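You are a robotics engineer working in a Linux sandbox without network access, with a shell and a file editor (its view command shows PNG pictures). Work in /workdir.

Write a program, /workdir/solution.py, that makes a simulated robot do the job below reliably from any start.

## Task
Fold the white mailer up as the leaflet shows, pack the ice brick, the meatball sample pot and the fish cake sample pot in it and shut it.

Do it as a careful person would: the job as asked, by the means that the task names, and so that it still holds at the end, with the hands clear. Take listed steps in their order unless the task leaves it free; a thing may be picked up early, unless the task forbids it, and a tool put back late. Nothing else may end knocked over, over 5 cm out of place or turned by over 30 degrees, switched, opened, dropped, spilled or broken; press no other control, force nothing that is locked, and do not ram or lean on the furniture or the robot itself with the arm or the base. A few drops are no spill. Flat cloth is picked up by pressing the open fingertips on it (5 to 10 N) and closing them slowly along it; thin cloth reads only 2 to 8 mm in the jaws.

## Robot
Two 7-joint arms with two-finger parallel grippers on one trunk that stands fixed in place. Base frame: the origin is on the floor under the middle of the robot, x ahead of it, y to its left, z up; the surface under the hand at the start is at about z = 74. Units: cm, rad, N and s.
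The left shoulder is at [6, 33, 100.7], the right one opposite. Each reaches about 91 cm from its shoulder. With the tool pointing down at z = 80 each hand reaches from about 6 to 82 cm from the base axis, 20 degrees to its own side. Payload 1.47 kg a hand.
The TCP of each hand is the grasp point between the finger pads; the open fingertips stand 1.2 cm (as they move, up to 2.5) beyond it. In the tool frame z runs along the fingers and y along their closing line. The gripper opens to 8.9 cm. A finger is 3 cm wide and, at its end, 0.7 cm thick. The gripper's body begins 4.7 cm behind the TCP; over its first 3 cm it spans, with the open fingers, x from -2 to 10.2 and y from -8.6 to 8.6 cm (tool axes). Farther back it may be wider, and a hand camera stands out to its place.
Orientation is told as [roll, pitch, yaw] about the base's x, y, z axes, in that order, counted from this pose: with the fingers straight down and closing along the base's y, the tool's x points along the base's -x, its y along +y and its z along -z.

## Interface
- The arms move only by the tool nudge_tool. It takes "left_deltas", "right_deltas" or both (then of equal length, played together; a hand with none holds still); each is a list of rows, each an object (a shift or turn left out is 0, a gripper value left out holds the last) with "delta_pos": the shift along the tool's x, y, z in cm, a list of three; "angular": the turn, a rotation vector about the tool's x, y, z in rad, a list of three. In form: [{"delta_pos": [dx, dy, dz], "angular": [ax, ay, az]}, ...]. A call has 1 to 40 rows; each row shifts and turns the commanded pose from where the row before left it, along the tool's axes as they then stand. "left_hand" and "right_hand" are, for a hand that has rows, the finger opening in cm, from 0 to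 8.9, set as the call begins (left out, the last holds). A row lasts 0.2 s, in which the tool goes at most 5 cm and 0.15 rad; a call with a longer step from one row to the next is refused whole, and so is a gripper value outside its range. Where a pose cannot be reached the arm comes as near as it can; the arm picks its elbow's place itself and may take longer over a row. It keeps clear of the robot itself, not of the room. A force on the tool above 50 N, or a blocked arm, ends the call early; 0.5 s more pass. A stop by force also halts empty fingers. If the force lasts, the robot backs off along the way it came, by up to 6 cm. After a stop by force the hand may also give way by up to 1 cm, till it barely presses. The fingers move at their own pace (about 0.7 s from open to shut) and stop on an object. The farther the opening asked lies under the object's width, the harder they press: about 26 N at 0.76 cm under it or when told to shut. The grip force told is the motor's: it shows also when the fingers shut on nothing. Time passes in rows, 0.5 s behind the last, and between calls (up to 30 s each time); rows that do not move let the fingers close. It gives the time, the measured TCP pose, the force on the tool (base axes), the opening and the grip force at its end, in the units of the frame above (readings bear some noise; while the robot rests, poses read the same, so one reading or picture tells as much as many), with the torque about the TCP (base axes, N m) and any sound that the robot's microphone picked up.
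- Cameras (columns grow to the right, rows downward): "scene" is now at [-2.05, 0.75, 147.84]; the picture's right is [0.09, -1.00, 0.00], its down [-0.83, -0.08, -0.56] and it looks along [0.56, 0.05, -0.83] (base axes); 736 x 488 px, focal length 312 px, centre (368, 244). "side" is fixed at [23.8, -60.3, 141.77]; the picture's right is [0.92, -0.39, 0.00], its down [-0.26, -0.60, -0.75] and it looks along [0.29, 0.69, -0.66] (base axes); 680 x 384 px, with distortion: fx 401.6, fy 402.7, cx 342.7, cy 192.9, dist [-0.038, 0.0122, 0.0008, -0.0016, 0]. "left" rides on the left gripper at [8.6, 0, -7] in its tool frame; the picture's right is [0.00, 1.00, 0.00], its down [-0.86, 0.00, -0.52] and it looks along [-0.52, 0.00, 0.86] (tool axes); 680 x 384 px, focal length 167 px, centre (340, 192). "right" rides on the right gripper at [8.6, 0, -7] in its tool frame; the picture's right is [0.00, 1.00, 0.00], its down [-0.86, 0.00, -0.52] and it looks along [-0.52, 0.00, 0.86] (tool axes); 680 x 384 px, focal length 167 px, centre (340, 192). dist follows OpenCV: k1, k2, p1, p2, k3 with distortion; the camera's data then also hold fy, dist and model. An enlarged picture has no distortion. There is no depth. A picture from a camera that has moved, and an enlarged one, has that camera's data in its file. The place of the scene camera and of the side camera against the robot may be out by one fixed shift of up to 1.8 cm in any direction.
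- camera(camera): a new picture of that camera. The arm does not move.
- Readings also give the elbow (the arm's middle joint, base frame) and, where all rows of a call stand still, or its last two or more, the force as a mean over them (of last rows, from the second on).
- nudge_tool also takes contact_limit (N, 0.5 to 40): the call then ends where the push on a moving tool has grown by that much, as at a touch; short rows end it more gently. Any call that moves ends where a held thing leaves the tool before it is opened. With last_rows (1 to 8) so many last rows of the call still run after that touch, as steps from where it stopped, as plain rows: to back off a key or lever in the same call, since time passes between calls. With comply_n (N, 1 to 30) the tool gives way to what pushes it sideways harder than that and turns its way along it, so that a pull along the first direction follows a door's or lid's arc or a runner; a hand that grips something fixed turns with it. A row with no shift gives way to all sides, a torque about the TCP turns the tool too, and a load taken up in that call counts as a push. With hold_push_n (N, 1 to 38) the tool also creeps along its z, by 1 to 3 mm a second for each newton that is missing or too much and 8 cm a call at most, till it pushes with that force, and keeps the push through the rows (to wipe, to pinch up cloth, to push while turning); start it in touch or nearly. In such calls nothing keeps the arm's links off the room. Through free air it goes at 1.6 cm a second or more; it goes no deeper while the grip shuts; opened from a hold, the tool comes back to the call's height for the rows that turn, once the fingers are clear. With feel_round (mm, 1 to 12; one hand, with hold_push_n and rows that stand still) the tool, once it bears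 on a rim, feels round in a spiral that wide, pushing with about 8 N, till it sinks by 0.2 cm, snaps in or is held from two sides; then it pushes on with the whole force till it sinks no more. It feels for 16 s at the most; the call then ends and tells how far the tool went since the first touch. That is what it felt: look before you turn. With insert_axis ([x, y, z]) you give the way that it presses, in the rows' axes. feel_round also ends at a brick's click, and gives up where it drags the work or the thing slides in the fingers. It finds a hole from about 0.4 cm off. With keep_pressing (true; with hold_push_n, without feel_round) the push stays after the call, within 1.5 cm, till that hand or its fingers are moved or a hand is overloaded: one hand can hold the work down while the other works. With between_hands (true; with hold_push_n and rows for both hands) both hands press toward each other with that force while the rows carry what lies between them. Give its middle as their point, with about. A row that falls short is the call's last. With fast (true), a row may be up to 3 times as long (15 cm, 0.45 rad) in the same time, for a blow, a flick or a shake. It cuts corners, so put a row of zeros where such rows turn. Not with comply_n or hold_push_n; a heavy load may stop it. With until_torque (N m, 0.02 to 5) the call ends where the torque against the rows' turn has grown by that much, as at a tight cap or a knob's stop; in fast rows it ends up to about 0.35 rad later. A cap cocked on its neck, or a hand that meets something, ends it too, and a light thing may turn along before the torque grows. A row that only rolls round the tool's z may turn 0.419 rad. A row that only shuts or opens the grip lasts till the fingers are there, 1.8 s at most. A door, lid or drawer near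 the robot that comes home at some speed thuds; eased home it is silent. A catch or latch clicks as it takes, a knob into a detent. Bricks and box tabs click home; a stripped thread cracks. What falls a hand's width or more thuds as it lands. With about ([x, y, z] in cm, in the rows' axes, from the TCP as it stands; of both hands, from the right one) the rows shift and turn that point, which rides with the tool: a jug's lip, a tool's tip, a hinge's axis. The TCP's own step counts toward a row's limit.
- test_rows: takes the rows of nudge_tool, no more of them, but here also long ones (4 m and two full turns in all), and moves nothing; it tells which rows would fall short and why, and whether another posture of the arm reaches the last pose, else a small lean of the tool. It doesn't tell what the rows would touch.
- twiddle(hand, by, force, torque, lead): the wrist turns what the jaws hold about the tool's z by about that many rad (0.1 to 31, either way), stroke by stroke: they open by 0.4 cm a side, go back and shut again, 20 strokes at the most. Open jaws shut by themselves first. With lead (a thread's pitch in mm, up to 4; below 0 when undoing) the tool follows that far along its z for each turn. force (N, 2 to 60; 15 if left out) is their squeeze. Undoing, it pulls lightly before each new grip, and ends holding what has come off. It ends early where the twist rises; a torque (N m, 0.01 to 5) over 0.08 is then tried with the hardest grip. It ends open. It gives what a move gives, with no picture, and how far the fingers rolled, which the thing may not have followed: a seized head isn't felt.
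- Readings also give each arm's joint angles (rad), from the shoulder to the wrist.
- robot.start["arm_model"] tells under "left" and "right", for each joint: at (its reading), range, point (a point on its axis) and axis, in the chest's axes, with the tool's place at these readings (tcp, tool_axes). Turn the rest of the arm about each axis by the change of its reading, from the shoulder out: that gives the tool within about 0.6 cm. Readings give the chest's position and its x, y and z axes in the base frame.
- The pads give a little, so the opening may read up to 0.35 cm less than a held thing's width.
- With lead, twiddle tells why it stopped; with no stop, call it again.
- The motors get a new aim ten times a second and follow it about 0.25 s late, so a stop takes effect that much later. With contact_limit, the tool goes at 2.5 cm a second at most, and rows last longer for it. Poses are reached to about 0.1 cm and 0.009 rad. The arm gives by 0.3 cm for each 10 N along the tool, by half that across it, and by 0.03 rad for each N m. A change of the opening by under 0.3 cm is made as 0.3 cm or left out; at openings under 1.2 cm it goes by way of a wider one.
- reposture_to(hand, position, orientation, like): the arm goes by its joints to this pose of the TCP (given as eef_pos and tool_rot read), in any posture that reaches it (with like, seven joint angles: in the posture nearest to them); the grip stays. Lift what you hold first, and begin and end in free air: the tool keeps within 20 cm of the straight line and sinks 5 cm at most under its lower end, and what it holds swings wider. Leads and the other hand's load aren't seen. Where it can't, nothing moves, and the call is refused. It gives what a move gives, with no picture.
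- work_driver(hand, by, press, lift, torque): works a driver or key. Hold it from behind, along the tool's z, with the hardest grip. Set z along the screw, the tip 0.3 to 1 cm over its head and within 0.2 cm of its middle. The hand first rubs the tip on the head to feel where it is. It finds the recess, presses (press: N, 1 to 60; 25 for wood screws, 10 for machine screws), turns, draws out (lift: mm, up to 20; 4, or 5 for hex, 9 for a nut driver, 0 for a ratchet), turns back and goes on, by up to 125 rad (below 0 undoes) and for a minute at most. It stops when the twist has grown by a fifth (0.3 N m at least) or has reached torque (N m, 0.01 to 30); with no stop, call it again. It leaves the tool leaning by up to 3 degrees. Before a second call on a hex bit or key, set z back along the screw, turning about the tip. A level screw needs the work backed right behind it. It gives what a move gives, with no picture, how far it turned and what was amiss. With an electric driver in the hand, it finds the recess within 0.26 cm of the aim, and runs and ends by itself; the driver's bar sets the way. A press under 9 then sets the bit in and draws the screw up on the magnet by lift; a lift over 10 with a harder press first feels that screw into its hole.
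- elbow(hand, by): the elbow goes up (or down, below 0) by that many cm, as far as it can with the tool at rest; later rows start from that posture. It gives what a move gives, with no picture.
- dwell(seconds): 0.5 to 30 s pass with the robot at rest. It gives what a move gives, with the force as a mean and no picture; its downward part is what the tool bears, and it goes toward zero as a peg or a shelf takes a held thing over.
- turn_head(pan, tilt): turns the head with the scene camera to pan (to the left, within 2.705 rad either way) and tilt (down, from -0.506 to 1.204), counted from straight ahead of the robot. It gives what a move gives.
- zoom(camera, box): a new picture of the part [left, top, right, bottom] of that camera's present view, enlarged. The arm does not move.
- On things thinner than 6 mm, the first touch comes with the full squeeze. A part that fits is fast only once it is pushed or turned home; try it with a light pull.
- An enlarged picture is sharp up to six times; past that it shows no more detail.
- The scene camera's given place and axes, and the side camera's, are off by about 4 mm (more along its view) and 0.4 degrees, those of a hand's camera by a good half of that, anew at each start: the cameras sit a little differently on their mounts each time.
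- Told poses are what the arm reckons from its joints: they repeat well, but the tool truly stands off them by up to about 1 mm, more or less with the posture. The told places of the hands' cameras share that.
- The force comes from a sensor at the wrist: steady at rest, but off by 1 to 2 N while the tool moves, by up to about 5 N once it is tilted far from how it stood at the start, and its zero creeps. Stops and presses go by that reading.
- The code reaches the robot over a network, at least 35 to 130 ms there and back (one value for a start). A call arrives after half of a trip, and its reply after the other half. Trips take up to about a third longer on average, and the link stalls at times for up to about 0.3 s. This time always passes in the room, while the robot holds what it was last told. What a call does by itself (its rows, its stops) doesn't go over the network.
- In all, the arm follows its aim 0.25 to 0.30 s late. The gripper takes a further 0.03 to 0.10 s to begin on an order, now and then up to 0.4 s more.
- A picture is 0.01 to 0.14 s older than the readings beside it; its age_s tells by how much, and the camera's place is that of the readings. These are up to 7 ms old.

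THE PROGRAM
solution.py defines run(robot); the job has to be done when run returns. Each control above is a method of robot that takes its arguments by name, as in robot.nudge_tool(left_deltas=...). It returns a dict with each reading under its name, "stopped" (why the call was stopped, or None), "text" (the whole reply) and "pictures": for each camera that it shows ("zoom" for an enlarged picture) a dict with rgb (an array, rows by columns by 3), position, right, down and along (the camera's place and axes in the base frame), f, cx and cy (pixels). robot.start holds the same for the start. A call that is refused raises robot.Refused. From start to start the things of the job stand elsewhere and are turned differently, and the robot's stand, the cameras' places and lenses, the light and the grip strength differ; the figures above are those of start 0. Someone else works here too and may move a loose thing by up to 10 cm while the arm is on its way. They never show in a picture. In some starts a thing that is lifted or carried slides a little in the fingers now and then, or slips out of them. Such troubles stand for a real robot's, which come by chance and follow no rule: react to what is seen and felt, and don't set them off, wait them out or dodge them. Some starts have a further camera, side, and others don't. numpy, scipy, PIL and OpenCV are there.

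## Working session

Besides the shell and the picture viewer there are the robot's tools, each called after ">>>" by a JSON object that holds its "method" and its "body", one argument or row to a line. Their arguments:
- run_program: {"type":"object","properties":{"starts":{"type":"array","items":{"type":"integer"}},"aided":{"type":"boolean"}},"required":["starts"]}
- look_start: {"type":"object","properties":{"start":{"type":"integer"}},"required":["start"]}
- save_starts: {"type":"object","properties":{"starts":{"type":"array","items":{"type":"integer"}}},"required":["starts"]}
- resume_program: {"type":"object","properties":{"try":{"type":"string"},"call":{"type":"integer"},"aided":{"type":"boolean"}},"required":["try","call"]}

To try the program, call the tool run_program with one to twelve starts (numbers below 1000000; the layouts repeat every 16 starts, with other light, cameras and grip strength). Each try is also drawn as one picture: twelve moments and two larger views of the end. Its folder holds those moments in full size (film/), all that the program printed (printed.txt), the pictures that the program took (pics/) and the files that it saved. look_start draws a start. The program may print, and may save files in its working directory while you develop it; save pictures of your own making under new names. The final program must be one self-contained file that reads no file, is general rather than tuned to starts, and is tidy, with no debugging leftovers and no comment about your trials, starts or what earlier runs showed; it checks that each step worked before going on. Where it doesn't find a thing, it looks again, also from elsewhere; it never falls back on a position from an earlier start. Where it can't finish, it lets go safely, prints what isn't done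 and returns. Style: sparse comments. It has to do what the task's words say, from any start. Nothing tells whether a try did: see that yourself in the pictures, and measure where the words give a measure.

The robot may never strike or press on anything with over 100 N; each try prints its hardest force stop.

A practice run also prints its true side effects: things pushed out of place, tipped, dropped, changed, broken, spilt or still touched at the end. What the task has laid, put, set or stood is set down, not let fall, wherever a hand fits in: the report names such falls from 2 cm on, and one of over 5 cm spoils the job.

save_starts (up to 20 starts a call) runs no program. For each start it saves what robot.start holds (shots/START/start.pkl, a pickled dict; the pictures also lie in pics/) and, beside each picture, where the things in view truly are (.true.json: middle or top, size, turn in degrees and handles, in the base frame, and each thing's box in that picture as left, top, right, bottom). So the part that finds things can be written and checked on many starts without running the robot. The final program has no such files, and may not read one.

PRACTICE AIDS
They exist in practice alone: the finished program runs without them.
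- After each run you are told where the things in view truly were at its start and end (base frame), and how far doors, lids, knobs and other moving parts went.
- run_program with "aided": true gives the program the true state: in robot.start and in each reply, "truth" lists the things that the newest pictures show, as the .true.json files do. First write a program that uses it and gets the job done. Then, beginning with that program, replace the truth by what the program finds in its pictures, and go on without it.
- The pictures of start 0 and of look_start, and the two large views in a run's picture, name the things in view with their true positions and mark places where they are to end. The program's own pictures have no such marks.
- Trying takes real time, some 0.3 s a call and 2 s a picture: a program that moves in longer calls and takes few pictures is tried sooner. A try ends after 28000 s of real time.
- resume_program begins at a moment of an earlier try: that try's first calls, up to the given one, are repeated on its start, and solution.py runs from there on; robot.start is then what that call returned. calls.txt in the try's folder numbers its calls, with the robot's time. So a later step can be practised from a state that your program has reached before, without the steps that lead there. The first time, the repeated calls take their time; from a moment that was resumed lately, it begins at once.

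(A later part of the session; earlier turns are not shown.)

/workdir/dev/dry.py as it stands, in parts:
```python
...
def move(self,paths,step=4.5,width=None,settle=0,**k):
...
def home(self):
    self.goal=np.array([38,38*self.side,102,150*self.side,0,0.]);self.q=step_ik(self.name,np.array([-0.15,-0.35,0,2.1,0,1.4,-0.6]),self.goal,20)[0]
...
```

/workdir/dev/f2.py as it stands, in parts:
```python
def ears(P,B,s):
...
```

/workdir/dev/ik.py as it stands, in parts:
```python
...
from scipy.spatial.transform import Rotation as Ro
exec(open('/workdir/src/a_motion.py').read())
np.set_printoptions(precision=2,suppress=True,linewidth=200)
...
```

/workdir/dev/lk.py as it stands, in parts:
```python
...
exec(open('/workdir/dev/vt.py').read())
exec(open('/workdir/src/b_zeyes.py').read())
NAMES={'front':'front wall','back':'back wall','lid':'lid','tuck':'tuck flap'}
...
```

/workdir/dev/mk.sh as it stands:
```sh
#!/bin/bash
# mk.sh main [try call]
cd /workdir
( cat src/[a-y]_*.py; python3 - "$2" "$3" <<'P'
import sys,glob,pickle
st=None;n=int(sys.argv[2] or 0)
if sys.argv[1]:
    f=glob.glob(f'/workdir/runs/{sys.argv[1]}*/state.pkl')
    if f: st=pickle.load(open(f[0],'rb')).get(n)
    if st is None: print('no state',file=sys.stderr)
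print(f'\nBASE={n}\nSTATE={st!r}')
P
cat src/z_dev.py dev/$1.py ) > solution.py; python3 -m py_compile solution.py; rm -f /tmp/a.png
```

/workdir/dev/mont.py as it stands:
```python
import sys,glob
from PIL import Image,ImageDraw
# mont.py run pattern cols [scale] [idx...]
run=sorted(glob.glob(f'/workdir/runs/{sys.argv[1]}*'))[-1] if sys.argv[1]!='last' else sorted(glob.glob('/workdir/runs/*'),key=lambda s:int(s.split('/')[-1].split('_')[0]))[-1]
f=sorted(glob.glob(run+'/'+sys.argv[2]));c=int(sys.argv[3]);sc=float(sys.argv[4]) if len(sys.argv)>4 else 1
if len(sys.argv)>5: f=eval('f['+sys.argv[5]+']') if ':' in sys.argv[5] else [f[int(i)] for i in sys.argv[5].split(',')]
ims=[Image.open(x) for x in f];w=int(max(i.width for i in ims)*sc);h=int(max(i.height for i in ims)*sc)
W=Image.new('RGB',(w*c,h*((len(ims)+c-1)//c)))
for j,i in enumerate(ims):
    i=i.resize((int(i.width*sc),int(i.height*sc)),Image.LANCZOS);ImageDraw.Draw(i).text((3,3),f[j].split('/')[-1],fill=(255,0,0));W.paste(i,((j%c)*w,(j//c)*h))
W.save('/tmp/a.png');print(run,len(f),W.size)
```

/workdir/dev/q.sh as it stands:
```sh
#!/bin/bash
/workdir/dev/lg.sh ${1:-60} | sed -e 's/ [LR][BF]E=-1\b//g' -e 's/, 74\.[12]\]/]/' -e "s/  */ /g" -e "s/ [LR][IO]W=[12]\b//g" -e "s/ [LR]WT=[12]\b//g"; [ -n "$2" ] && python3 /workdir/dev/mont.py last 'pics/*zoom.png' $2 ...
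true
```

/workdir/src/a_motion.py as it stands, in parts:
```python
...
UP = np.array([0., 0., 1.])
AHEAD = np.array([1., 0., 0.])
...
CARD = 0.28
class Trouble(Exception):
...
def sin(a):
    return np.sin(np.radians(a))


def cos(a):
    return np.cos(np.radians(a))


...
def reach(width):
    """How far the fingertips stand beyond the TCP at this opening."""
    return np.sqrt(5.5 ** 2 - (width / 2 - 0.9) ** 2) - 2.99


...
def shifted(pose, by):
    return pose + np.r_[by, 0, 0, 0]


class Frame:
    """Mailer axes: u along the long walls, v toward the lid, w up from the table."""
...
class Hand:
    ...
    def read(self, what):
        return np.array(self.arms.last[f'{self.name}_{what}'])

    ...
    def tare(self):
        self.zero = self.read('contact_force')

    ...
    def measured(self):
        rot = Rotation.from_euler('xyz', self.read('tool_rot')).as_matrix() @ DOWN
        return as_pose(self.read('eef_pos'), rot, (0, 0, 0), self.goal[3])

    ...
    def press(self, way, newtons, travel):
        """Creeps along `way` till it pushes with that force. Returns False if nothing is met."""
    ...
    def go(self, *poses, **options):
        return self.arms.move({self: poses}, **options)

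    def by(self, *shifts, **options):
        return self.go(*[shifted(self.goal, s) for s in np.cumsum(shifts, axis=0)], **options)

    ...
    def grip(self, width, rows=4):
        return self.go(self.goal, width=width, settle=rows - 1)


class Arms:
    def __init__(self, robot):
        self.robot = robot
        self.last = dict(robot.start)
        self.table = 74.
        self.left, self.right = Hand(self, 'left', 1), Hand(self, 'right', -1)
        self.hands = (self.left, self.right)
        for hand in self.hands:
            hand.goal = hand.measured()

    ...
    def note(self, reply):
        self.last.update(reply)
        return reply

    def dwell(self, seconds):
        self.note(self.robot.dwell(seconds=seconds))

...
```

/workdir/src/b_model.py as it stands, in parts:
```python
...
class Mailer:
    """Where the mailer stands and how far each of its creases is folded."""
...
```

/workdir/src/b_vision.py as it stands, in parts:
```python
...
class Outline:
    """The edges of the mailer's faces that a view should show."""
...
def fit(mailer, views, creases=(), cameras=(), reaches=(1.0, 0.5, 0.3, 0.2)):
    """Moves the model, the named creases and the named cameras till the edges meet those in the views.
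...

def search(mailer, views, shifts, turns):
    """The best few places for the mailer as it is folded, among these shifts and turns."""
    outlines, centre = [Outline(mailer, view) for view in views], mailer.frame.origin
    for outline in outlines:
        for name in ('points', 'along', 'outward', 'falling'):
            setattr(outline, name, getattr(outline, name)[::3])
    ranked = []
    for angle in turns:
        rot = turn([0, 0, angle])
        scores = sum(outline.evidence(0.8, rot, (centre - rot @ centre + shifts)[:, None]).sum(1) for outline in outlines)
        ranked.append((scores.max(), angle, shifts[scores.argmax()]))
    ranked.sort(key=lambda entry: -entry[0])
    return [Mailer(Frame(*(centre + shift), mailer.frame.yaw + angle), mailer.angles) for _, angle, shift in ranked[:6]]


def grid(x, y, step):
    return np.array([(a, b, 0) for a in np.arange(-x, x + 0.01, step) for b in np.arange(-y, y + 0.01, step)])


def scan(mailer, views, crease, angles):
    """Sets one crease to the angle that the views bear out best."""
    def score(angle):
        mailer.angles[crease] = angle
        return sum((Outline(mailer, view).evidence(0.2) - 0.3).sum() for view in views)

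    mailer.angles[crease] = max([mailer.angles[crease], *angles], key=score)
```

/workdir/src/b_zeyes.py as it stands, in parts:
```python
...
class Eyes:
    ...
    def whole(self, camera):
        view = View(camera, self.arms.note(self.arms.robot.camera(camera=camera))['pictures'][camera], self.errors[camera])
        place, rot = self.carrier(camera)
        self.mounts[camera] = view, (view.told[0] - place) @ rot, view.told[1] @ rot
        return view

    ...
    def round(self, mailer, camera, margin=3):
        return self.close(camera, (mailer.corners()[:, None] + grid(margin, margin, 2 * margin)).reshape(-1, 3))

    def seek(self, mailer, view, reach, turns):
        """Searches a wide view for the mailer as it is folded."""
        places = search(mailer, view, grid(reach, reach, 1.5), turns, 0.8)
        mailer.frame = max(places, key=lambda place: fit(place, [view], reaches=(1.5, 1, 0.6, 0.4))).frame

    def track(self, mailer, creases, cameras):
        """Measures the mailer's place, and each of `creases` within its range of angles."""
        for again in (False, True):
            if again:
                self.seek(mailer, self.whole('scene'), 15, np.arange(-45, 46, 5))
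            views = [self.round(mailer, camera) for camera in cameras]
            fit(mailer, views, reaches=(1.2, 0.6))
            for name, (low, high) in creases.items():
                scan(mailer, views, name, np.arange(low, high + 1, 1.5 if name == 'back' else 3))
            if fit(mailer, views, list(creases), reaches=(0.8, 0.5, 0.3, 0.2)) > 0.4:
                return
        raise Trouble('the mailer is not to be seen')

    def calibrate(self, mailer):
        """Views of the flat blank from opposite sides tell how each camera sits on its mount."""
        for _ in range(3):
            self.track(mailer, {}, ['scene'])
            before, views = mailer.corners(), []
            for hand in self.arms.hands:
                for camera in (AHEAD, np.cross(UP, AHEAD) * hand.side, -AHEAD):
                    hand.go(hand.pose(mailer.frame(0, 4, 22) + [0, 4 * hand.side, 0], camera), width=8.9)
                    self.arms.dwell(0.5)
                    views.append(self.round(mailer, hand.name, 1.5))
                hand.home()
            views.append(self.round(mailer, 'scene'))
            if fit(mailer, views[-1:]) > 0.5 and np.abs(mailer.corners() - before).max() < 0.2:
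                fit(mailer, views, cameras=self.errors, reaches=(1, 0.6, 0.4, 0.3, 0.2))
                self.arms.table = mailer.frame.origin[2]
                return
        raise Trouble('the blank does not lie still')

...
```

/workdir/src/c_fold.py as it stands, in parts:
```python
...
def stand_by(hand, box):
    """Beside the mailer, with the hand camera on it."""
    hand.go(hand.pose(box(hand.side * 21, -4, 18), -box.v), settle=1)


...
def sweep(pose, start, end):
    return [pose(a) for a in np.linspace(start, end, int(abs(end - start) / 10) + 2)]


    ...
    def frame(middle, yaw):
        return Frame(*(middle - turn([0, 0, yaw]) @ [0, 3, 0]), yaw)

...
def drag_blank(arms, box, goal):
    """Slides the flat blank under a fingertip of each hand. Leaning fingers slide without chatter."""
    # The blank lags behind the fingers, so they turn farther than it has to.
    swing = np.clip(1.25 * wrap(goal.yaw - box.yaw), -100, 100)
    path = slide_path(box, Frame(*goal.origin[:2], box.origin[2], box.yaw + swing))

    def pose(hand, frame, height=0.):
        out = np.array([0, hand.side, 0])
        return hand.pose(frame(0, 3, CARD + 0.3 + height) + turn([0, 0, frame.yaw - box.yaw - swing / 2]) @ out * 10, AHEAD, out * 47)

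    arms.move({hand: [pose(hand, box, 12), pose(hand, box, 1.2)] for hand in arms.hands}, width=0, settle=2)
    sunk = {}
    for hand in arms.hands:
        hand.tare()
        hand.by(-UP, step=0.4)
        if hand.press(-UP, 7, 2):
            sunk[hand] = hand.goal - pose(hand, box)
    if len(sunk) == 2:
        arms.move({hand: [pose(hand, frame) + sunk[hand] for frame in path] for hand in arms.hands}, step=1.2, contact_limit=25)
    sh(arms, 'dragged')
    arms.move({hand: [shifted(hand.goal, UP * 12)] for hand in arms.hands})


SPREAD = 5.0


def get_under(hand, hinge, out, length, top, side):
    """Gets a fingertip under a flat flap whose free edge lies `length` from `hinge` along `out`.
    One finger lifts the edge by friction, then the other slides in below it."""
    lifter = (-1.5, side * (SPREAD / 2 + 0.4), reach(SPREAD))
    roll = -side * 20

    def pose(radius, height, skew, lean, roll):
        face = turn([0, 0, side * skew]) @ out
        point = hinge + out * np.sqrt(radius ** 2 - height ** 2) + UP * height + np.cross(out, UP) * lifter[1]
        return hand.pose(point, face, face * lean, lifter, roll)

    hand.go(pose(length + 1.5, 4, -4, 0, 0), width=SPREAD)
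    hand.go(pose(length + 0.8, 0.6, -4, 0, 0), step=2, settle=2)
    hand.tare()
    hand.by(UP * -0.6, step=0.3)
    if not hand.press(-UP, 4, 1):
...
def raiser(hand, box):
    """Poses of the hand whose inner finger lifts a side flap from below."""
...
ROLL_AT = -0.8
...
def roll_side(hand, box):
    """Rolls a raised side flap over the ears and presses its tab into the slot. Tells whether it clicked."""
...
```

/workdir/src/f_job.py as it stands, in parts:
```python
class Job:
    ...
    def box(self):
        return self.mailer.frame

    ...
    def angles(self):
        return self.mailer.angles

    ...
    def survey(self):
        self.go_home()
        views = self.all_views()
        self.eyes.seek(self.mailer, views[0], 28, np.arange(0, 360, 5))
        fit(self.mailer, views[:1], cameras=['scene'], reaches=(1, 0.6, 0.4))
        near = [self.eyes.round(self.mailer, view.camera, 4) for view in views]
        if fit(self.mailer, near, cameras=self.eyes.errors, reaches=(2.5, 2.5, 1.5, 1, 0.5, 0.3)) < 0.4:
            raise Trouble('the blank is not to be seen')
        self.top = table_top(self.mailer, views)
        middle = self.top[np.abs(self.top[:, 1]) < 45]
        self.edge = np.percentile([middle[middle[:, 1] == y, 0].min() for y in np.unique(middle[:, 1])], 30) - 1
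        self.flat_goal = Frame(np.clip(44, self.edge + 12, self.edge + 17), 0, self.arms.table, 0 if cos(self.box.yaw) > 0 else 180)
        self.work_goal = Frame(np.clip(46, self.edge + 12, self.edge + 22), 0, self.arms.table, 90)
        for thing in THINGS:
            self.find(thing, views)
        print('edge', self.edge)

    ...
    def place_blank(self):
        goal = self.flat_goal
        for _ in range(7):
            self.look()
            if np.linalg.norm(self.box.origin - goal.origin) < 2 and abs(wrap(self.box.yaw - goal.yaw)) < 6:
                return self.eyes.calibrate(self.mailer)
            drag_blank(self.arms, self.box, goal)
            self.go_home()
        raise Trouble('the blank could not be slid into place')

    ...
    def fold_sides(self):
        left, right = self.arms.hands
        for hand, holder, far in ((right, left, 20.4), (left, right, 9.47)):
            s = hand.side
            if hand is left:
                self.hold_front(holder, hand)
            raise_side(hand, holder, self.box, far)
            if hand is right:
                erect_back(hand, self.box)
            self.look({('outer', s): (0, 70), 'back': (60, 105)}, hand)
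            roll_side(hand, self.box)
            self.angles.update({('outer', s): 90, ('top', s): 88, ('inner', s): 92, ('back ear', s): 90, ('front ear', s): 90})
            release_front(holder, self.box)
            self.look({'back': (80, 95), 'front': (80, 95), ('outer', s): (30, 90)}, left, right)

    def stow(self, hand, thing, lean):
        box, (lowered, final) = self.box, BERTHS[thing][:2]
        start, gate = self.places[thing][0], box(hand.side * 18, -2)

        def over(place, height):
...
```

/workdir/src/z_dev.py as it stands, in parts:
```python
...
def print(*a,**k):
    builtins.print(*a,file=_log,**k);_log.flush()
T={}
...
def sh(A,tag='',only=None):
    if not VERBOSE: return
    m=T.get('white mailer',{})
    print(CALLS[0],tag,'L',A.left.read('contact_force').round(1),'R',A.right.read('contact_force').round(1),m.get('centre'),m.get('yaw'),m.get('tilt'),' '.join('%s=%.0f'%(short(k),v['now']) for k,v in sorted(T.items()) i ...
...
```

```bash
cd /workdir && cat > /tmp/ed.py <<'EOF'
import re
def sub(f,a,b):
    s=open(f).read(); assert s.count(a)==1,(f,a,s.count(a)); open(f,'w').write(s.replace(a,b))
def between(f,a,b,new):
    s=open(f).read(); i=s.index(a); j=s.index(b,i+1) if b else len(s); open(f,'w').write(s[:i]+new+s[j:])
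EOF
cp /tmp/ed.py dev/edl.py
cat > /tmp/e1.py <<'EOF'
exec(open('/workdir/dev/edl.py').read())
f='/workdir/src/b_zeyes.py'
between(f,"    def seek(","    def calibrate(",'''    def track(self, mailer, creases, cameras):
        """Measures the mailer's place, and each of `creases` within its range of angles."""
        trials = []
        for again in (False, True):
            trial = Mailer(mailer.frame, mailer.angles)
            if again:
                seek(trial, [self.whole(camera) for camera in cameras], 13.5, np.arange(-40, 41, 5))
            views = [self.round(trial, camera) for camera in cameras]
            fit(trial, views, reaches=(1.2, 0.6))
            for name, (low, high) in creases.items():
                scan(trial, views, name, np.arange(low, high + 1, 1.5 if name == 'back' else 3))
            trials.append((fit(trial, views, list(creases), reaches=(0.8, 0.5, 0.3, 0.2)), trial))
            if trials[-1][0] > 0.48:
                break
        quality, trial = max(trials, key=lambda entry: entry[0])
        vars(mailer).update(vars(trial))
        if quality < 0.36:
            raise Trouble('the mailer is not to be seen')

''')
sub(f,"                self.arms.table = mailer.frame.origin[2]\n","")
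f='/workdir/src/b_vision.py'
sub(f,'''def search(mailer, views, shifts, turns):
    """The best few places for the mailer as it is folded, among these shifts and turns."""
    outlines, centre = [Outline(mailer, view) for view in views], mailer.frame.origin
''','''def seek(mailer, views, span, turns):
    """Searches wide views for the mailer as it is folded, within `span` of its last place and at these turns."""
    outlines, centre, shifts = [Outline(mailer, view) for view in views], mailer.frame.origin, grid(span, span, 1.5)
''')
sub(f,'''    return [Mailer(Frame(*(centre + shift), mailer.frame.yaw + angle), mailer.angles) for _, angle, shift in ranked[:6]]
''','''    places = [Mailer(Frame(*(centre + shift), mailer.frame.yaw + angle), mailer.angles) for _, angle, shift in ranked[:6]]
    mailer.frame = max(places, key=lambda place: fit(place, views, reaches=(1.5, 1, 0.6, 0.4))).frame
''')
f='/workdir/src/f_job.py'
sub(f,"self.eyes.seek(self.mailer, views[0], 28, np.arange(0, 360, 5))","seek(self.mailer, views[:1], 28, np.arange(0, 360, 5))")
sub(f,'''                return self.eyes.calibrate(self.mailer)
            drag_blank(self.arms, self.box, goal)
''','''                self.arms.table = self.box.origin[2] = feel_level(self.arms, self.box) - CARD
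                return self.eyes.calibrate(self.mailer)
            self.mailer.frame = drag_blank(self.arms, self.box, goal)
''')
f='/workdir/src/c_fold.py'
sub(f,'''    arms.move({hand: [shifted(hand.goal, UP * 12)] for hand in arms.hands})
''','''    arms.move({hand: [shifted(hand.goal, UP * 12)] for hand in arms.hands})
    return between(box, goal, 0.85)


def feel_level(arms, box):
    """The height of the blank's upper face, as both hands feel it."""
    spots = {hand: hand.pose(box(0, 3, 1.5) + [0, 11 * hand.side, 0], AHEAD) for hand in arms.hands}
    arms.move({hand: [shifted(spot, UP * 10), spot] for hand, spot in spots.items()}, width=0, settle=2)
    levels = []
    for hand in arms.hands:
        hand.tare()
        hand.by(UP * -4, step=0.2, contact_limit=3)
        if not hand.press(-UP, 4, 1.5):
            raise Trouble('the table was not felt')
        levels.append(hand.measured()[2])
        hand.by(UP * 3)
    print('levels', levels)
    for hand in arms.hands:
        hand.home()
    return np.mean(levels)
''')
EOF
python3 /tmp/e1.py; cat dev/lg.sh; grep -n "" runs/064*/log.txt | sed -n '1,200p' | grep -v touch | cut -c1-230 | sed -n '38,100p'
```

```text
#!/bin/bash
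d=$(ls -d /workdir/runs/* | sort -t/ -k4 -n | tail -1); cat $d/log.txt | cut -c1-360 | head -${1:-70}
38:182 look [45.21 -0.32] 90.7 q=0.49 err [ 0.31 -0.02] 0.7 RBE=93(93)[21/25] RFE=94(94)[18/18] 
39:189 look [45.04 -0.36] 90.2 q=0.49 err [ 0.24 -0.06] 0.2 BW=80(80?)[3/44] FW=77(78?)[24/26] 
40:200 look [45.12 -0.31] 90.3 q=0.37 err [ 0.12 -0.01] 0.3 BW=64(80)[0/2] the mailer is not to be seen
41:CHEAT pose
42:CHEAT back
43:203 ear L [ 0.7  0.  14.3] R [ 0.6 -0.7  0.4] [44.9, -0.3, 74.2] 90.0 0 BW=79 FW=90 LBE=156 RBE=93 RFE=94
44:205 rel L [ 0.7  0.1 14.2] R [0.  0.  0.3] [44.9, -0.3, 74.2] 90.0 0 FW=90 LBE=93 RBE=93 RFE=94
45:208 ear L [ 0.7  0.2 13.8] R [-0.6 -1.2  0.1] [44.9, -0.3, 74.2] 90.0 0 BW=79 FW=90 LBE=92 LFE=155 RBE=93 RFE=94
46:210 rel L [ 0.9  0.3 13.5] R [-0.2 -0.2  0.4] [44.9, -0.3, 74.2] 90.0 0 BW=79 FW=90 LBE=92 LFE=92 RBE=93 RFE=94
47:216 look [45.21  6.89] 90.1 q=0.18 err [0.31 7.19] 0.1 LBE=54(92)[1/6] LFE=-6(92)[9/18] the mailer is not to be seen
48:CHEAT pose
49:CHEAT ('back ear', -1)
50:CHEAT ('front ear', -1)
51:== sides 216 425.7
52:218 tilt L [ 0.2 -0.5  0.2] R [ 0.  -0.3  0.6] [45.0, -0.1, 75.3] 90.0 6 BW=79 FW=85 LFE=92 RBE=93 RFE=94 ROW=3
53:222 down L [-0.4 -0.4 13.6] R [-0.4 -0.6 -0.1] [44.9, -0.2, 74.2] 90.0 0 BW=79 FW=91 LBE=92 LFE=92 LIW=6 LOW=12 LWT=6 RBE=93 RFE=94
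54:225 raised L [ 0.  -0.8 13.5] R [ 0.  -0.6  0.5] [44.9, -0.2, 74.2] 90.0 0 BW=79 FW=90 LFE=92 RBE=93 RFE=94
55:229 erect L [ 1.  -1.2 12.4] R [-0.2 -0.5  0.4] [44.9, -0.2, 74.2] 90.0 0 BW=88 FW=90 LFE=92 RBE=93 RFE=94
56:234 look [45.12 -0.2 ] 90.2 q=0.36 err [0.22 0.  ] 0.2 LOW=43(41?)[15/32] BW=67(88)[0/2] the mailer is not to be seen
57:CHEAT pose
58:CHEAT back
59:239 r0  L [ 0.4  0.6 13.4] R [-0.2 -1.3  0.6] [44.9, -0.2, 74.2] 90.0 0 FW=90 LBE=92 LFE=92 LIW=5 LOW=90 LWT=6 RBE=93 RFE=94
60:240 r113  L [ 0.2  0.6 13.1] R [ 0.2 -0.5  2.9] [44.9, -0.2, 74.1] 90.0 0 BW=88 FW=90 LBE=92 LFE=92 LIW=11 LOW=90 LWT=99 RBE=93 RFE=94
61:242 r128 4.81 L [ 0.5  0.8 13.1] R [-0.3  0.1  2.5] [44.9, -0.2, 74.1] 90.0 0 BW=88 LIW=28 LWT=99
62:244 r140 4.24 L [ 0.3  0.7 12.9] R [-0.7  0.5  2.2] [44.9, -0.2, 74.1] 90.0 0 BW=88 LIW=40 LWT=99
63:246 r152 3.35 L [ 0.5  0.4 12.8] R [0.2 0.7 1.8] [44.9, -0.2, 74.1] 90.0 0 BW=88 LIW=53 LWT=99
64:248 r164 2.65 L [ 0.7 -0.1 12.6] R [0.2 4.  2.2] [44.9, -0.2, 74.1] 90.0 0 BW=88 LIW=62 LWT=98
65:250 r174 2.21 L [ 1.  -4.  11.3] R [-2.3  3.2  6.3] [44.9, -0.5, 74.1] 91.0 0 BW=88 LIW=77 LWT=88
66:252 pinch 0.96 L [ 1.4 -1.1 11.9] R [-2.4 -3.2 10.3] [44.9, -0.3, 74.1] 90.0 0 BW=88 FW=90 LBE=90 LFE=90 LIW=108 LOW=90 LWT=72 RBE=93 RFE=94
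67:255 NOTE ['heard: click']
68:258 press L [ 1.3 -0.7 11.1] R [-3.2 -1.3  9.7] [44.9, -0.3, 74.1] 90.0 0 FW=90 LBE=90 LFE=90 LIW=92 LOW=90 LWT=88 RBE=93 RFE=94
69:260 free L [ 2.5 -2.2 10.1] R [-0.4 -0.2  0.4] [44.9, -0.3, 74.2] 90.0 0 BW=88 FW=90 LFE=89 LIW=92 RBE=93 RFE=94
70:267 look [45.03 -0.26] 90.3 q=0.42 err [ 0.13 -0.06] 0.3 BW=90(88?)[10/51] FW=90(90?)[60/128] LOW=89(90)[21/43] 
71:275 look [45.15 -0.28] 90.4 q=0.44 err [ 0.15 -0.08] 0.4 BW=68(89)[0/2] 
72:CHEAT back
73:277 tilt L [-3.1 -1.6  2.2] R [-0.7 -0.2 -0.3] [44.9, -0.3, 75.2] 90.0 6 BW=89 FW=90 LBE=89 LFE=89 LIW=92 LOW=90 LWT=88
74:281 down L [-2.7 -1.5  1.6] R [-1.  -1.4 16. ] [45.0, -0.2, 74.2] 90.0 0 BW=89 FW=90 LBE=89 LFE=89 LIW=92 LOW=90 LWT=88 RFE=94 RIW=6 ROW=12 RWT=6
75:284 raised L [ 0.2 -0.6  0.2] R [-0.6 -0.7 15.2] [45.0, -0.2, 74.2] 90.0 0 BW=89 FW=91 LBE=89 LFE=89 LIW=92 LOW=90 LWT=88 RFE=94
76:286 look [45.15 -0.24] 90.8 q=0.50 err [ 0.15 -0.04] 0.8 ROW=43(42?)[15/33] BW=90(89)[11/50] 
77:291 r0  L [0.4 0.1 0.3] R [-0.4 -0.2 15.2] [45.0, -0.2, 74.2] 90.0 0 FW=91 LBE=89 LFE=89 LIW=92 LOW=90 LWT=88 RFE=94 RIW=4 ROW=90 RWT=5
78:292 r113  L [ 0.2 -1.   2.2] R [ 0.2 -0.3 14.2] [45.0, -0.2, 74.1] 91.0 0 FW=91 LFE=89 LIW=92 LOW=90 LWT=88 RBE=93 RFE=94 RIW=11 ROW=91 RWT=99
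79:294 r128 4.73 L [ 1.2 -1.1  2.2] R [-0.2 -0.3 15.2] [45.0, -0.2, 74.1] 91.0 0 LIW=92 LWT=88 RIW=27 RWT=99
80:296 r140 4.24 L [ 0.6 -1.3  1.8] R [-0.3 -0.6 15.3] [45.0, -0.2, 74.2] 91.0 0 LIW=92 LWT=88 RIW=39 RWT=99
81:298 r152 3.41 L [ 0.1 -1.5  1.3] R [-0.1 -0.3 14.9] [45.0, -0.2, 74.2] 91.0 0 LIW=92 LWT=88 RIW=52 RWT=99
82:300 r164 2.52 L [ 0.9 -4.6  3.2] R [ 0.   0.1 14.7] [45.0, -0.2, 74.1] 90.0 0 LIW=92 LWT=88 RIW=62 RWT=98
83:302 r174 2.21 L [-0.5 -3.8  6.8] R [ 0.   3.2 13.3] [45.0, 0.1, 74.1] 90.0 0 LIW=92 LWT=88 RIW=74 RWT=89
84:304 pinch 1.92 L [-4.4  0.3 13.1] R [ 0.3  3.1 13.2] [45.0, 0.1, 74.1] 90.0 0 FW=91 LBE=89 LFE=89 LIW=92 LOW=90 LWT=88 RBE=89 RFE=89 RIW=86 ROW=89 RWT=81
85:309 press L [-2.9  1.4  9.9] R [-0.4  0.9 14.6] [45.0, 0.0, 74.1] 90.0 0 FW=91 LFE=89 LIW=92 LOW=90 LWT=88 RBE=90 RFE=90 RIW=107 ROW=90 RWT=70
86:311 free L [ 0.7 -0.8  0.1] R [-0.7  0.3 14.9] [45.0, 0.0, 74.2] 90.0 0 BW=89 FW=91 LBE=89 LFE=89 LIW=92 LOW=90 LWT=88 RFE=90 RIW=107
87:318 look [45.07 -0.2 ] 91.0 q=0.44 err [ 0.07 -0.  ] 1.0 BW=90(89?)[14/48] FW=91(91?)[78/128] ROW=90(90)[17/51] 
88:== ice brick 318 583.3
89:320 spot ice  (array([ 40.39, -44.14]), 0) ('err', array([ 0.59, -0.14]), -91.0)
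90:325 spot ice  (array([44.05, -3.49]), 1) ('err', array([-0.15, -0.09]), -90.0)
91:in hand (array([-0.07,  0.69]), np.float64(0.66076017108513))
92:336 spot ice  (array([43.78, -4.42]), 1) ('err', array([-0.42, -0.02]), -90.0)
93:in box (array([-0.09,  0.97]), np.float64(0.7251984904041394))
94:344 look [45.09 -0.34] 91.0 q=0.38 err [ 0.09 -0.04] 1.0 the mailer is not to be seen
95:CHEAT pose
96:== meatball sample pot 344 611.0
97:346 spot meat (array([60.39, 22.61]), 9) ('err', array([0.29, 0.01]), -88.0)
98:350 STOP stopped in row 18 (left hand): the held thing left the tool; the commanded pose is now the measured 
99:353 look [45.04 -0.32] 90.6 q=0.41 err [ 0.04 -0.02] 0.6 
100:355 spot meat (array([42.88,  3.7 ]), 0) ('err', array([-0.12,  0.  ]), -102.0)
```

```bash
cd /workdir && cat > /tmp/e1.py <<'EOF'
exec(open('/workdir/dev/edl.py').read())
f='/workdir/src/c_fold.py'
between(f,"def roll_side(",None,'''def roll_side(hand, box):
    """Rolls a raised side flap over the ears and presses its tab into the slot. Tells whether it clicked."""
    s = hand.side
    out, raising = box.u * s, raiser(hand, box)
    K = ('BW', 'RIW', 'RWT', 'LIW', 'LWT', 'ROW', 'LOW')

    def rolling(angle, width):
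        pivot, radius = (9.33, 4.2) if angle <= 90 else (8.65, np.interp(angle, (90, 110, 140, 155, 180), (3.5, 3.5, 4.2, 4.5, 3.8)))
        u = pivot - radius * sin(angle) + cos(angle) * CARD / 2 + np.interp(angle, (70, 110), (0.4, 0))
        w = 5.45 + radius * cos(angle) + sin(angle) * CARD / 2
        return hand.pose(box(s * (u + width / 2), ROLL_AT, w), -box.v, at=(0, 0, reach(width)))

    hand.go(shifted(raising(28), out * 5 + UP * 8), shifted(raising(28), out * 4), width=0)
    hand.go(*sweep(raising, 28, 55), step=1.3)
    hand.grip(5)
    hand.go(*[raising(a, 5) for a in (70, 80, 88)], step=0.8, settle=1)
    hand.go(rolling(0, 5), step=0.8)
    hand.go(*[rolling(a, 5) for a in range(15, 126, 14)], step=0.8)
    sh(hand.arms, f'r113', K)
    for angle, width in ((128, 4.8), (140, 4.2), (152, 3.4), (164, 2.5), (174, 1.7)):
        hand.go(rolling(angle, width + 0.5), step=0.7)
        hand.go(rolling(angle, width), width=width, step=0.7, settle=1)
        sh(hand.arms, f'r{angle} {hand.width}', K)
    for height in (1.8, 2.1, 2.4):
        hand.go(hand.pose(box(s * 8.92, ROLL_AT, height), -box.v), width=0, step=0.1, settle=2)
        sh(hand.arms, f'pinch {hand.width}', K)
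        if hand.width < 1.1:
            break
        hand.grip(2)
    hand.tare()
    for k in range(PUSH):
        hand.by(UP * -0.3, step=0.15, settle=2)
        sh(hand.arms, f'push {hand.width}', K)
    hand.grip(3)
    sh(hand.arms, 'open', K)
    hand.by(UP * 6)
    hand.go(hand.pose(box(s * 8.9, ROLL_AT, 6.6), -box.v), width=0, step=0.4, settle=2)
    sh(hand.arms, 'above', K)
    hand.tare()
    hand.by(UP * -0.8, step=0.4)
    hand.press(-UP, 10, 1)
    sh(hand.arms, 'press', K)
    hand.by(UP * 3)
    stand_by(hand, box)
    sh(hand.arms, 'free', K)
''')
EOF
python3 /tmp/e1.py; cat > dev/t1.py <<'EOF'
VERBOSE=True;CHEAT=True;STOP=None;PUSH=5
def tf(du=0,dv=0,dz=0):
    t=T['white mailer'];f=Frame(*t['centre'][:2],74,t['yaw']);return Frame(*f(du,dv,dz),f.yaw)
def main(J):
    J.eyes.whole('scene')
    roll_side(J.arms.left,tf())
EOF
dev/mk.sh t1 "" 286
```

```text
(no output)
```

>>> {"method": "resume_program", "body": {
  "try": "064_start3",
  "call": 286,
  "aided": true
}}

```text
start 3: the program ran to its end; ended at 584 s after 31 calls; force stops 0; side effects: sample box front is still touched; picture: runs/065_start3/film.png
truly, at the start (base frame, cm): white mailer middle [38.8, -4.6, 74.1], turned -67.0 degrees; ice brick middle [39.5, -27.9, 75.0], turned -95.0 degrees; white mailer inside top [39.2, -4.5, 74.3], turned -67.0 degrees; meatball sample pot middle [60.1, 22.6, 75.1], turned -88.0 degrees; fish cake sample pot middle [47.7, 18.6, 75.1], turned -61.0 degrees; white mailer right outer wall middle [43.6, -15.7, 74.1], turned to -0.0 degrees (shut 90.0, open 0.0); white mailer right wall top middle [44.7, -18.4, 74.1], turned to -0.0 degrees (shut 90.0, open 0.0); white mailer right inner wall middle [45.9, -21.1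, 74.1], turned to 0.0 degrees (shut 90.0, open 0.0); white mailer right back ear middle [50.3, -11.9, 74.1], turned to 0.0 degrees (shut 90.0, open 0.0); white mailer right front ear middle [36.2, -18.0, 74.1], turned to -0.0 degrees (shut 90.0, open 0.0); white mailer back wall middle [46.0, -1.5, 74.1], turned to -0.0 degrees (shut 90.0, open 0.0); white mailer front wall middle [31.7, -7.7, 74.1], turned to 0.0 degrees (shut 90.0, open 0.0); white mailer right lid wing middle [57.1, -7.8, 74.1], turned to 0.0 degrees (shut 90.0, open 0.0); white mailer lid middle [53.0, 1.5, 74.1], turned to -0.0 degrees (shut 90.0, open 0.0); white mailer left back ear middle [41.4, 8.7, 74.1], turned to 0.0 degrees (shut 90.0, open 0.0); white mailer left lid wing middle [49.1, 10.8, 74.1], turned to 0.0 degrees (shut 90.0, open 0.0)
truly, at the end (base frame, cm): white mailer middle [45.0, 0.0, 74.2], turned 90.0 degrees; ice brick middle [39.8, -44.0, 75.0], turned -91.0 degrees; white mailer inside top [44.6, 0.0, 74.3], turned 90.0 degrees; meatball sample pot middle [60.1, 22.6, 75.1], turned -88.0 degrees; fish cake sample pot middle [63.1, 34.1, 75.1], turned -61.0 degrees; white mailer left front ear middle [48.0, -9.0, 76.6], turned to 89.4 degrees (shut 90.0, open 0.0); white mailer front wall middle [50.1, 0.0, 76.8], turned to 90.6 degrees (shut 90.0, open 0.0); white mailer left inner wall middle [45.1, -8.7, 76.9], turned to 91.6 degrees (shut 90.0, open 0.0); white mailer left outer wall middle [45.1, -9.4, 76.8], turned to 89.5 degrees (shut 90.0, open 0.0); white mailer left wall top middle [45.1, -9.1, 79.5], turned to 87.6 degrees (shut 90.0, open 0.0); white mailer left back ear middle [42.1, -9.1, 76.7], turned to 89.4 degrees (shut 90.0, open 0.0); white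 mailer back wall middle [39.8, -0.1, 76.8], turned to 89.4 degrees (shut 90.0, open 0.0); white mailer left lid wing middle [39.9, -10.2, 84.5], turned to 0.2 degrees (shut 90.0, open 0.0); white mailer lid middle [39.8, -0.1, 84.5], turned to 0.8 degrees (shut 90.0, open 0.0); white mailer right front ear middle [47.9, 9.0, 76.6], turned to 89.4 degrees (shut 90.0, open 0.0); white mailer right inner wall middle [45.0, 8.6, 76.9], turned to 92.4 degrees (shut 90.0, open 0.0)
truly, parts that move: white mailer right outer wall turns from 90 (shut) to 0 (open) degrees: -0 at the start, -0 to 90.6 on the way, 89.5 at the end; white mailer right wall top turns from 90 (shut) to 0 (open) degrees: -0 at the start, -0 to 99.3 on the way, 86.8 at the end; white mailer right inner wall turns from 90 (shut) to 0 (open) degrees: 0 at the start, 0 to 108.2 on the way, 92.4 at the end; white mailer right back ear turns from 90 (shut) to 0 (open) degrees: 0 at the start, -27.2 to 157.3 on the way, 89.4 at the end; white mailer right front ear turns from 90 (shut) to 0 (open) degrees: -0 at the start, -0.2 to 158.3 on the way, 89.4 at the end; white mailer back wall turns from 90 (shut) to 0 (open) degrees: -0 at the start, -0 to 147.5 on the way, 89.4 at the end; white mailer front wall turns from 90 (shut) to 0 (open) degrees: 0 at the start, 0 to 132.1 on the way, 90.6 at the end; white mailer right lid wing turns from 90 (shut) to 0 (open) degrees: 0 at the start, 0 to 0.2 on the way, 0.2 at the end
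```

```bash
cd /workdir && dev/q.sh 60
```

```text
293 r113 L [-0.3 -1.4 2.1] R [-0.4 -0.7 15.2] [45.0, -0.2] 91.0 0 LIW=92 LOW=90 LWT=88 RIW=11 ROW=91 RWT=99
295 r128 4.73 L [ 0.8 -0.9 2.1] R [-0.2 -0.3 14.9] [45.0, -0.2] 91.0 0 LIW=92 LOW=90 LWT=88 RIW=28 ROW=90 RWT=99
297 r140 4.24 L [ 0.1 -1.3 1.8] R [-0.5 -0.8 15. ] [45.0, -0.2] 91.0 0 LIW=92 LOW=90 LWT=88 RIW=39 ROW=90 RWT=99
299 r152 3.41 L [-0.3 -1.8 1. ] R [-0.1 -0.7 14.8] [45.0, -0.2] 91.0 0 LIW=92 LOW=90 LWT=88 RIW=53 ROW=90 RWT=99
301 r164 2.6 L [ 0.4 -3.7 1.9] R [-0.3 -0.5 15.1] [45.0, -0.1] 90.0 0 LIW=92 LOW=90 LWT=88 RIW=62 ROW=89 RWT=98
303 r174 2.16 L [-0.8 -3.3 2.8] R [-0.3 3.8 13.9] [45.0, 0.2] 90.0 0 LIW=92 LOW=90 LWT=88 RIW=71 ROW=89 RWT=91
304 pinch 0.91 L [0.3 2.3 0.8] R [-0.6 1.9 15. ] [45.0, 0.1] 90.0 0 LIW=92 LOW=90 LWT=88 RIW=108 ROW=90 RWT=72
305 push 0.91 L [-2.1 3.9 7.9] R [-0.9 0.9 14.6] [45.0, 0.0] 90.0 0 LIW=92 LOW=90 LWT=88 RIW=108 ROW=90 RWT=72
306 push 0.91 L [-4.4 5.5 14.2] R [-1. 0.8 14.9] [45.0, 0.0] 90.0 0 LIW=92 LOW=90 LWT=88 RIW=107 ROW=90 RWT=73
307 NOTE ['heard: click']
307 push 0.91 L [-6.5 6.7 18.7] R [-0.6 0.7 14.3] [45.0, 0.0] 90.0 0 LIW=92 LOW=90 LWT=88 RIW=101 ROW=90 RWT=80
308 push 0.91 L [-5.1 6.5 20.2] R [-0.4 1.1 14.4] [45.0, 0.0] 90.0 0 LIW=92 LOW=90 LWT=88 RIW=100 ROW=90 RWT=81
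309 push 0.91 L [-4.4 6.1 20.4] R [-0.5 1.1 14.2] [45.0, 0.0] 90.0 0 LIW=92 LOW=90 LWT=88 RIW=99 ROW=90 RWT=82
310 open L [ 0.6 -0.7 0.1] R [-1. 0.3 14.8] [45.0, 0.0] 90.0 0 LIW=92 LOW=90 LWT=88 RIW=97 ROW=90 RWT=82
312 above L [ 0.4 -0.6 0. ] R [-0.7 0.8 15.1] [45.0, 0.0] 90.0 0 LIW=92 LOW=90 LWT=88 RIW=97 ROW=90 RWT=82
315 press L [-3.1 0.1 9.4] R [-0.2 0.9 14.3] [45.0, 0.0] 90.0 0 LIW=92 LOW=90 LWT=88 RIW=92 ROW=90 RWT=87
317 free L [ 0.7 -0.6 0. ] R [-0.7 0.3 14.5] [45.0, 0.0] 90.0 0 BW=89 LIW=92 LOW=90 LWT=88 RIW=92
```

```bash
cd /workdir && cat > /tmp/e1.py <<'EOF'
exec(open('/workdir/dev/edl.py').read())
f='/workdir/src/c_fold.py'
between(f,"def roll_side(",None,'''def straddling(hand, box, u, w, width):
    """The upright hand with its inner fingertip at (u, w) and its outer one beyond the side wall."""
    return hand.pose(box(hand.side * (u + width / 2), ROLL_AT, w), -box.v, at=(0, 0, reach(width)))


def rolling(hand, box, angle, width):
    """The inner finger bends the side flap over the ears. Toward the end it rises, so that the tab slides over the floor."""
    pivot, radius = (9.33, 4.2) if angle <= 90 else (8.65, np.interp(angle, (90, 110, 140, 155, 180), (3.5, 3.5, 4.2, 4.5, 3.8)))
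    u = pivot - radius * sin(angle) + cos(angle) * CARD / 2 + np.interp(angle, (70, 110), (0.4, 0))
    return straddling(hand, box, u, 5.45 + radius * cos(angle) + sin(angle) * CARD / 2, width)


def roll_side(hand, box):
    """Stands a raised side flap up and bends it inward."""
    out, raising = box.u * hand.side, raiser(hand, box)
    hand.go(shifted(raising(28), out * 5 + UP * 8), shifted(raising(28), out * 4), width=0)
    hand.go(*sweep(raising, 28, 55), step=1.3)
    hand.grip(5)
    hand.go(*[raising(a, 5) for a in (70, 80, 88)], step=0.8, settle=1)
    hand.go(*[rolling(hand, box, a, 5) for a in (0, *range(15, 126, 14))], step=0.8)
    sh(hand.arms, 'r113')


def gather_side(hand, box):
    """Takes a side wall that has sprung open between the fingers again."""
    hand.go(straddling(hand, box, 6.2, 9, 8.5), width=8.5)
    hand.go(straddling(hand, box, 6.2, 2.8, 8.5), step=1.5)
    for angle, width in ((45, 7.5), (65, 6.5), (88, 6), (88, 5)):
        hand.go(straddling(hand, box, 9.5 + 4.6 * cos(angle) - width, 4.6 * sin(angle), width), width=width, step=0.5, settle=1)
        sh(hand.arms, f'gather {angle}')
    hand.go(rolling(hand, box, 113, 5), step=0.6)


def lock_side(hand, box):
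    """Pinches the side wall double and pushes its tab into the slot. Tells whether it clicked."""
    clicks = hand.arms.clicks
    for angle, width in ((128, 4.8), (140, 4.2), (152, 3.4), (164, 2.5), (174, 1.7)):
        hand.go(rolling(hand, box, angle, width + 0.5), step=0.7)
        hand.go(rolling(hand, box, angle, width), width=width, step=0.7, settle=1)
    for height in (1.8, 2.2, 2.6):
        hand.go(straddling(hand, box, 8.92, height - 0.4, 0), straddling(hand, box, 8.92, height, 0), width=0, step=0.12, settle=2)
        sh(hand.arms, f'pinch {hand.width}')
        if hand.width < 1.2:
            hand.by(UP * -1.3, step=0.15, settle=2)
            sh(hand.arms, f'push {hand.width}')
        if hand.arms.clicks > clicks:
            break
        hand.grip(1.8)
    hand.grip(3)
    hand.go(straddling(hand, box, 8.9, 7.5, 0))
    hand.go(straddling(hand, box, 8.9, 6.6, 0), width=0, step=0.3, settle=2)
    hand.tare()
    hand.by(UP * -0.8, step=0.4)
    hand.press(-UP, 12, 1)
    sh(hand.arms, 'press')
    hand.by(UP * 3)
    return hand.arms.clicks > clicks
''')
f='/workdir/src/a_motion.py'
sub(f,"        self.table = 74.\n","        self.table = 74.\n        self.clicks = 0\n")
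sub(f,"        self.last.update(reply)\n","        self.last.update(reply)\n        self.clicks += bool(re.search(r'heard.*click', reply['text']))\n")
f='/workdir/src/f_job.py'
sub(f,'''            roll_side(hand, self.box)
''','''            roll_side(hand, self.box)
            for again in (True, True, False):
                if lock_side(hand, self.box):
                    break
                if not again:
                    raise Trouble('the tab of a side wall does not click in')
                gather_side(hand, self.box)
            stand_by(hand, self.box)
''')
EOF
python3 /tmp/e1.py; cat > dev/t1.py <<'EOF'
VERBOSE=True;CHEAT=True;STOP=None
def tf(du=0,dv=0,dz=0):
    t=T['white mailer'];f=Frame(*t['centre'][:2],74,t['yaw']);return Frame(*f(du,dv,dz),f.yaw)
def main(J):
    J.eyes.whole('scene');h=J.arms.left;box=tf()
    roll_side(h,box)
    for angle, width in ((128, 4.8), (140, 4.2), (152, 3.4), (164, 2.5), (174, 1.7)):
        h.go(rolling(h, box, angle, width + 0.5), step=0.7)
        h.go(rolling(h, box, angle, width), width=width, step=0.7, settle=1)
    h.go(rolling(h,box,130,5),width=5,step=.7);h.by(UP*6);J.arms.dwell(3);sh(J.arms,'sprung')
    box=tf(-0.3,0,0.2)
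    gather_side(h,box)
    print(lock_side(h,box))
EOF
dev/mk.sh t1 "" 286
```

```text
(no output)
```

>>> {"method": "resume_program", "body": {
  "try": "064_start3",
  "call": 286,
  "aided": true
}}

```text
start 3: the program ran to its end; ended at 611 s after 50 calls; force stops 0; side effects: sample box is still touched; sample box front is still touched; sample box right side is still touched; sample box right roll is still touched; sample box right inner is still touched; picture: runs/066_start3/film.png
truly, at the start (base frame, cm): white mailer middle [38.8, -4.6, 74.1], turned -67.0 degrees; ice brick middle [39.5, -27.9, 75.0], turned -95.0 degrees; white mailer inside top [39.2, -4.5, 74.3], turned -67.0 degrees; meatball sample pot middle [60.1, 22.6, 75.1], turned -88.0 degrees; fish cake sample pot middle [47.7, 18.6, 75.1], turned -61.0 degrees; white mailer right outer wall middle [43.6, -15.7, 74.1], turned to -0.0 degrees (shut 90.0, open 0.0); white mailer right wall top middle [44.7, -18.4, 74.1], turned to -0.0 degrees (shut 90.0, open 0.0); white mailer right inner wall middle [45.9, -21.1, 74.1], turned to 0.0 degrees (shut 90.0, open 0.0); white mailer right back ear middle [50.3, -11.9, 74.1], turned to 0.0 degrees (shut 90.0, open 0.0); white mailer right front ear middle [36.2, -18.0, 74.1], turned to -0.0 degrees (shut 90.0, open 0.0); white mailer back wall middle [46.0, -1.5, 74.1], turned to -0.0 degrees (shut 90.0, open 0.0); white mailer front wall middle [31.7, -7.7, 74.1], turned to 0.0 degrees (shut 90.0, open 0.0); white mailer right lid wing middle [57.1, -7.8, 74.1], turned to 0.0 degrees (shut 90.0, open 0.0); white mailer lid middle [53.0, 1.5, 74.1], turned to -0.0 degrees (shut 90.0, open 0.0); white mailer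 left back ear middle [41.4, 8.7, 74.1], turned to 0.0 degrees (shut 90.0, open 0.0); white mailer left lid wing middle [49.1, 10.8, 74.1], turned to 0.0 degrees (shut 90.0, open 0.0)
truly, at the end (base frame, cm): white mailer middle [44.9, 0.8, 76.6], turned 90.0 degrees; ice brick middle [39.8, -44.0, 75.0], turned -91.0 degrees; white mailer inside top [44.5, 0.8, 76.7], turned 90.0 degrees; meatball sample pot middle [60.1, 22.6, 75.1], turned -88.0 degrees; fish cake sample pot middle [63.1, 34.1, 75.1], turned -61.0 degrees; white mailer right inner wall middle [44.9, 8.5, 84.0], turned to 111.4 degrees (shut 90.0, open 0.0); white mailer right wall top middle [44.9, 11.0, 84.5], turned to 8.5 degrees (shut 90.0, open 0.0); white mailer right outer wall middle [44.9, 10.4, 81.6], turned to 62.6 degrees (shut 90.0, open 0.0); white mailer right front ear middle [47.8, 8.9, 81.3], turned to 87.5 degrees (shut 90.0, open 0.0); white mailer left front ear middle [47.8, -8.5, 76.6], turned to 89.4 degrees (shut 90.0, open 0.0); white mailer right back ear middle [41.9, 8.9, 81.3], turned to 87.3 degrees (shut 90.0, open 0.0); white mailer front wall middle [50.0, 0.1, 79.1], turned to 90.4 degrees (shut 90.0, open 0.0); white mailer left inner wall middle [44.9, -8.3, 77.0], turned to 91.8 degrees (shut 90.0, open 0.0); white mailer left outer wall middle [44.9, -8.9, 76.7], turned to 89.5 degrees (shut 90.0, open 0.0); white mailer left wall top middle [44.9, -9.3, 79.4], turned to 87.5 degrees (shut 90.0, open 0.0); white mailer right lid wing middle [39.8, 7.9, 89.2], turned to 0.1 degrees (shut 90.0, open 0.0)
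truly, parts that move: white mailer right outer wall turns from 90 (shut) to 0 (open) degrees: -0 at the start, -0 to 90.6 on the way, 62.6 at the end; white mailer right wall top turns from 90 (shut) to 0 (open) degrees: -0 at the start, -0 to 99.3 on the way, 8.5 at the end; white mailer right inner wall turns from 90 (shut) to 0 (open) degrees: 0 at the start, 0 to 116.3 on the way, 111.4 at the end; white mailer right back ear turns from 90 (shut) to 0 (open) degrees: 0 at the start, 0 to 114 on the way, 87.3 at the end; white mailer right front ear turns from 90 (shut) to 0 (open) degrees: -0 at the start, -0 to 98 on the way, 87.5 at the end; white mailer back wall turns from 90 (shut) to 0 (open) degrees: -0 at the start, -0 to 88.6 on the way, 88.6 at the end; white mailer front wall turns from 90 (shut) to 0 (open) degrees: 0 at the start, 0 to 90.9 on the way, 90.4 at the end; white mailer right lid wing turns from 90 (shut) to 0 (open) degrees: 0 at the start, 0 to 0.2 on the way, 0.1 at the end
```

```bash
cd /workdir && dev/q.sh 60
```

```text
292 r113 L [ 0.9 -0.8 2. ] R [-0.7 -0.9 15.5] [45.0, -0.2] 91.0 0 FW=91 LBE=89 LIW=92 LOW=90 LWT=88 RBE=93 RFE=94 RIW=11 ROW=91 RWT=99
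305 sprung L [ 0.6 -0.5 0.4] R [-0.3 2.1 14.3] [45.0, 0.1] 90.0 0 FW=91 LBE=89 LIW=92 LOW=90 LWT=88 RBE=89 RFE=89 RIW=36 ROW=52 RWT=58
308 gather 45 L [ 0.7 -0.1 0.2] R [-0.4 1.8 14.1] [45.0, 0.0] 90.0 0 FW=91 LBE=89 LIW=92 LOW=90 LWT=88 RBE=89 RFE=89 RIW=36 ROW=53 RWT=58
309 gather 65 L [ 0.6 -0.2 -0.2] R [-0.6 1.6 14.5] [45.0, 0.0] 90.0 0 FW=91 LBE=89 LIW=92 LOW=90 LWT=88 RBE=89 RFE=89 RIW=36 ROW=69 RWT=57
310 gather 88 L [-0.1 0.4 -0.2] R [-0.4 1.6 14.2] [45.0, 0.0] 90.0 0 FW=91 LBE=89 LIW=92 LOW=90 LWT=88 RBE=89 RFE=89 RIW=34 ROW=88 RWT=53
311 gather 88 L [ 0.6 0.6 -2.7] R [-0.6 0.7 14.8] [45.0, 0.0] 90.0 0 FW=91 LBE=89 LIW=92 LOW=90 LWT=88 RBE=89 RFE=89 RIW=85 ROW=85 RWT=8
323 pinch 5.2 L [ 1.9 -8. 1.5] R [-0.6 4.1 13.3] [45.0, 0.2] 90.0 0 FW=91 LBE=89 LIW=92 LOW=90 LWT=88 RBE=88 RFE=89 RIW=115 ROW=78 RWT=8
325 pinch 5.15 L [ 2.5 -10.1 0.2] R [-1.1 4.7 13.4] [44.9, 0.3] 90.0 0 FW=91 LBE=89 LIW=92 LOW=90 LWT=88 RBE=88 RFE=89 RIW=114 ROW=78 RWT=9
327 pinch 5.15 L [ 2.4 -9.1 0.2] R [-1.5 5.3 13.9] [44.9, 0.4, 74.3] 90.0 1 FW=91 LBE=89 LIW=92 LOW=90 LWT=88 RBE=88 RFE=89 RIW=114 ROW=77 RWT=9
335 press L [ 1.2 -4.4 1.8] R [ 0. 7.3 11.1] [45.0, 0.7, 75.4] 90.0 7 FW=91 LBE=89 LIW=92 LOW=90 LWT=88 RBE=114 RFE=94 RIW=112 ROW=70 RWT=7
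False
```

```bash
cd /workdir && cat > /tmp/e1.py <<'EOF'
exec(open('/workdir/dev/edl.py').read())
f='/workdir/src/c_fold.py'
between(f,"def gather_side(","def lock_side(",'''def gather_side(hand, box):
    """Strokes a side wall that has sprung open back over the ears."""
    hand.go(straddling(hand, box, 11.5, 9, 5), width=5)
    for u, w in ((10.5, 6.6), (8.4, 5.9), (6.8, 4.9)):
        hand.go(straddling(hand, box, u, w, 5), step=0.7)
        sh(hand.arms, f'gather {u}')
    hand.go(rolling(hand, box, 113, 5), step=0.6)
    sh(hand.arms, 'gathered')


''')
EOF
python3 /tmp/e1.py; cat > dev/t1.py <<'EOF'
VERBOSE=True;CHEAT=True;STOP=None
def tf(du=0,dv=0,dz=0):
    t=T['white mailer'];f=Frame(*t['centre'][:2],74,t['yaw']);return Frame(*f(du,dv,dz),f.yaw)
def main(J):
    J.eyes.whole('scene');h=J.arms.left;box=tf(-0.3,0,0.2)
    gather_side(h,box)
    print(lock_side(h,box))
EOF
dev/mk.sh t1 "" 305
```

```text
(no output)
```

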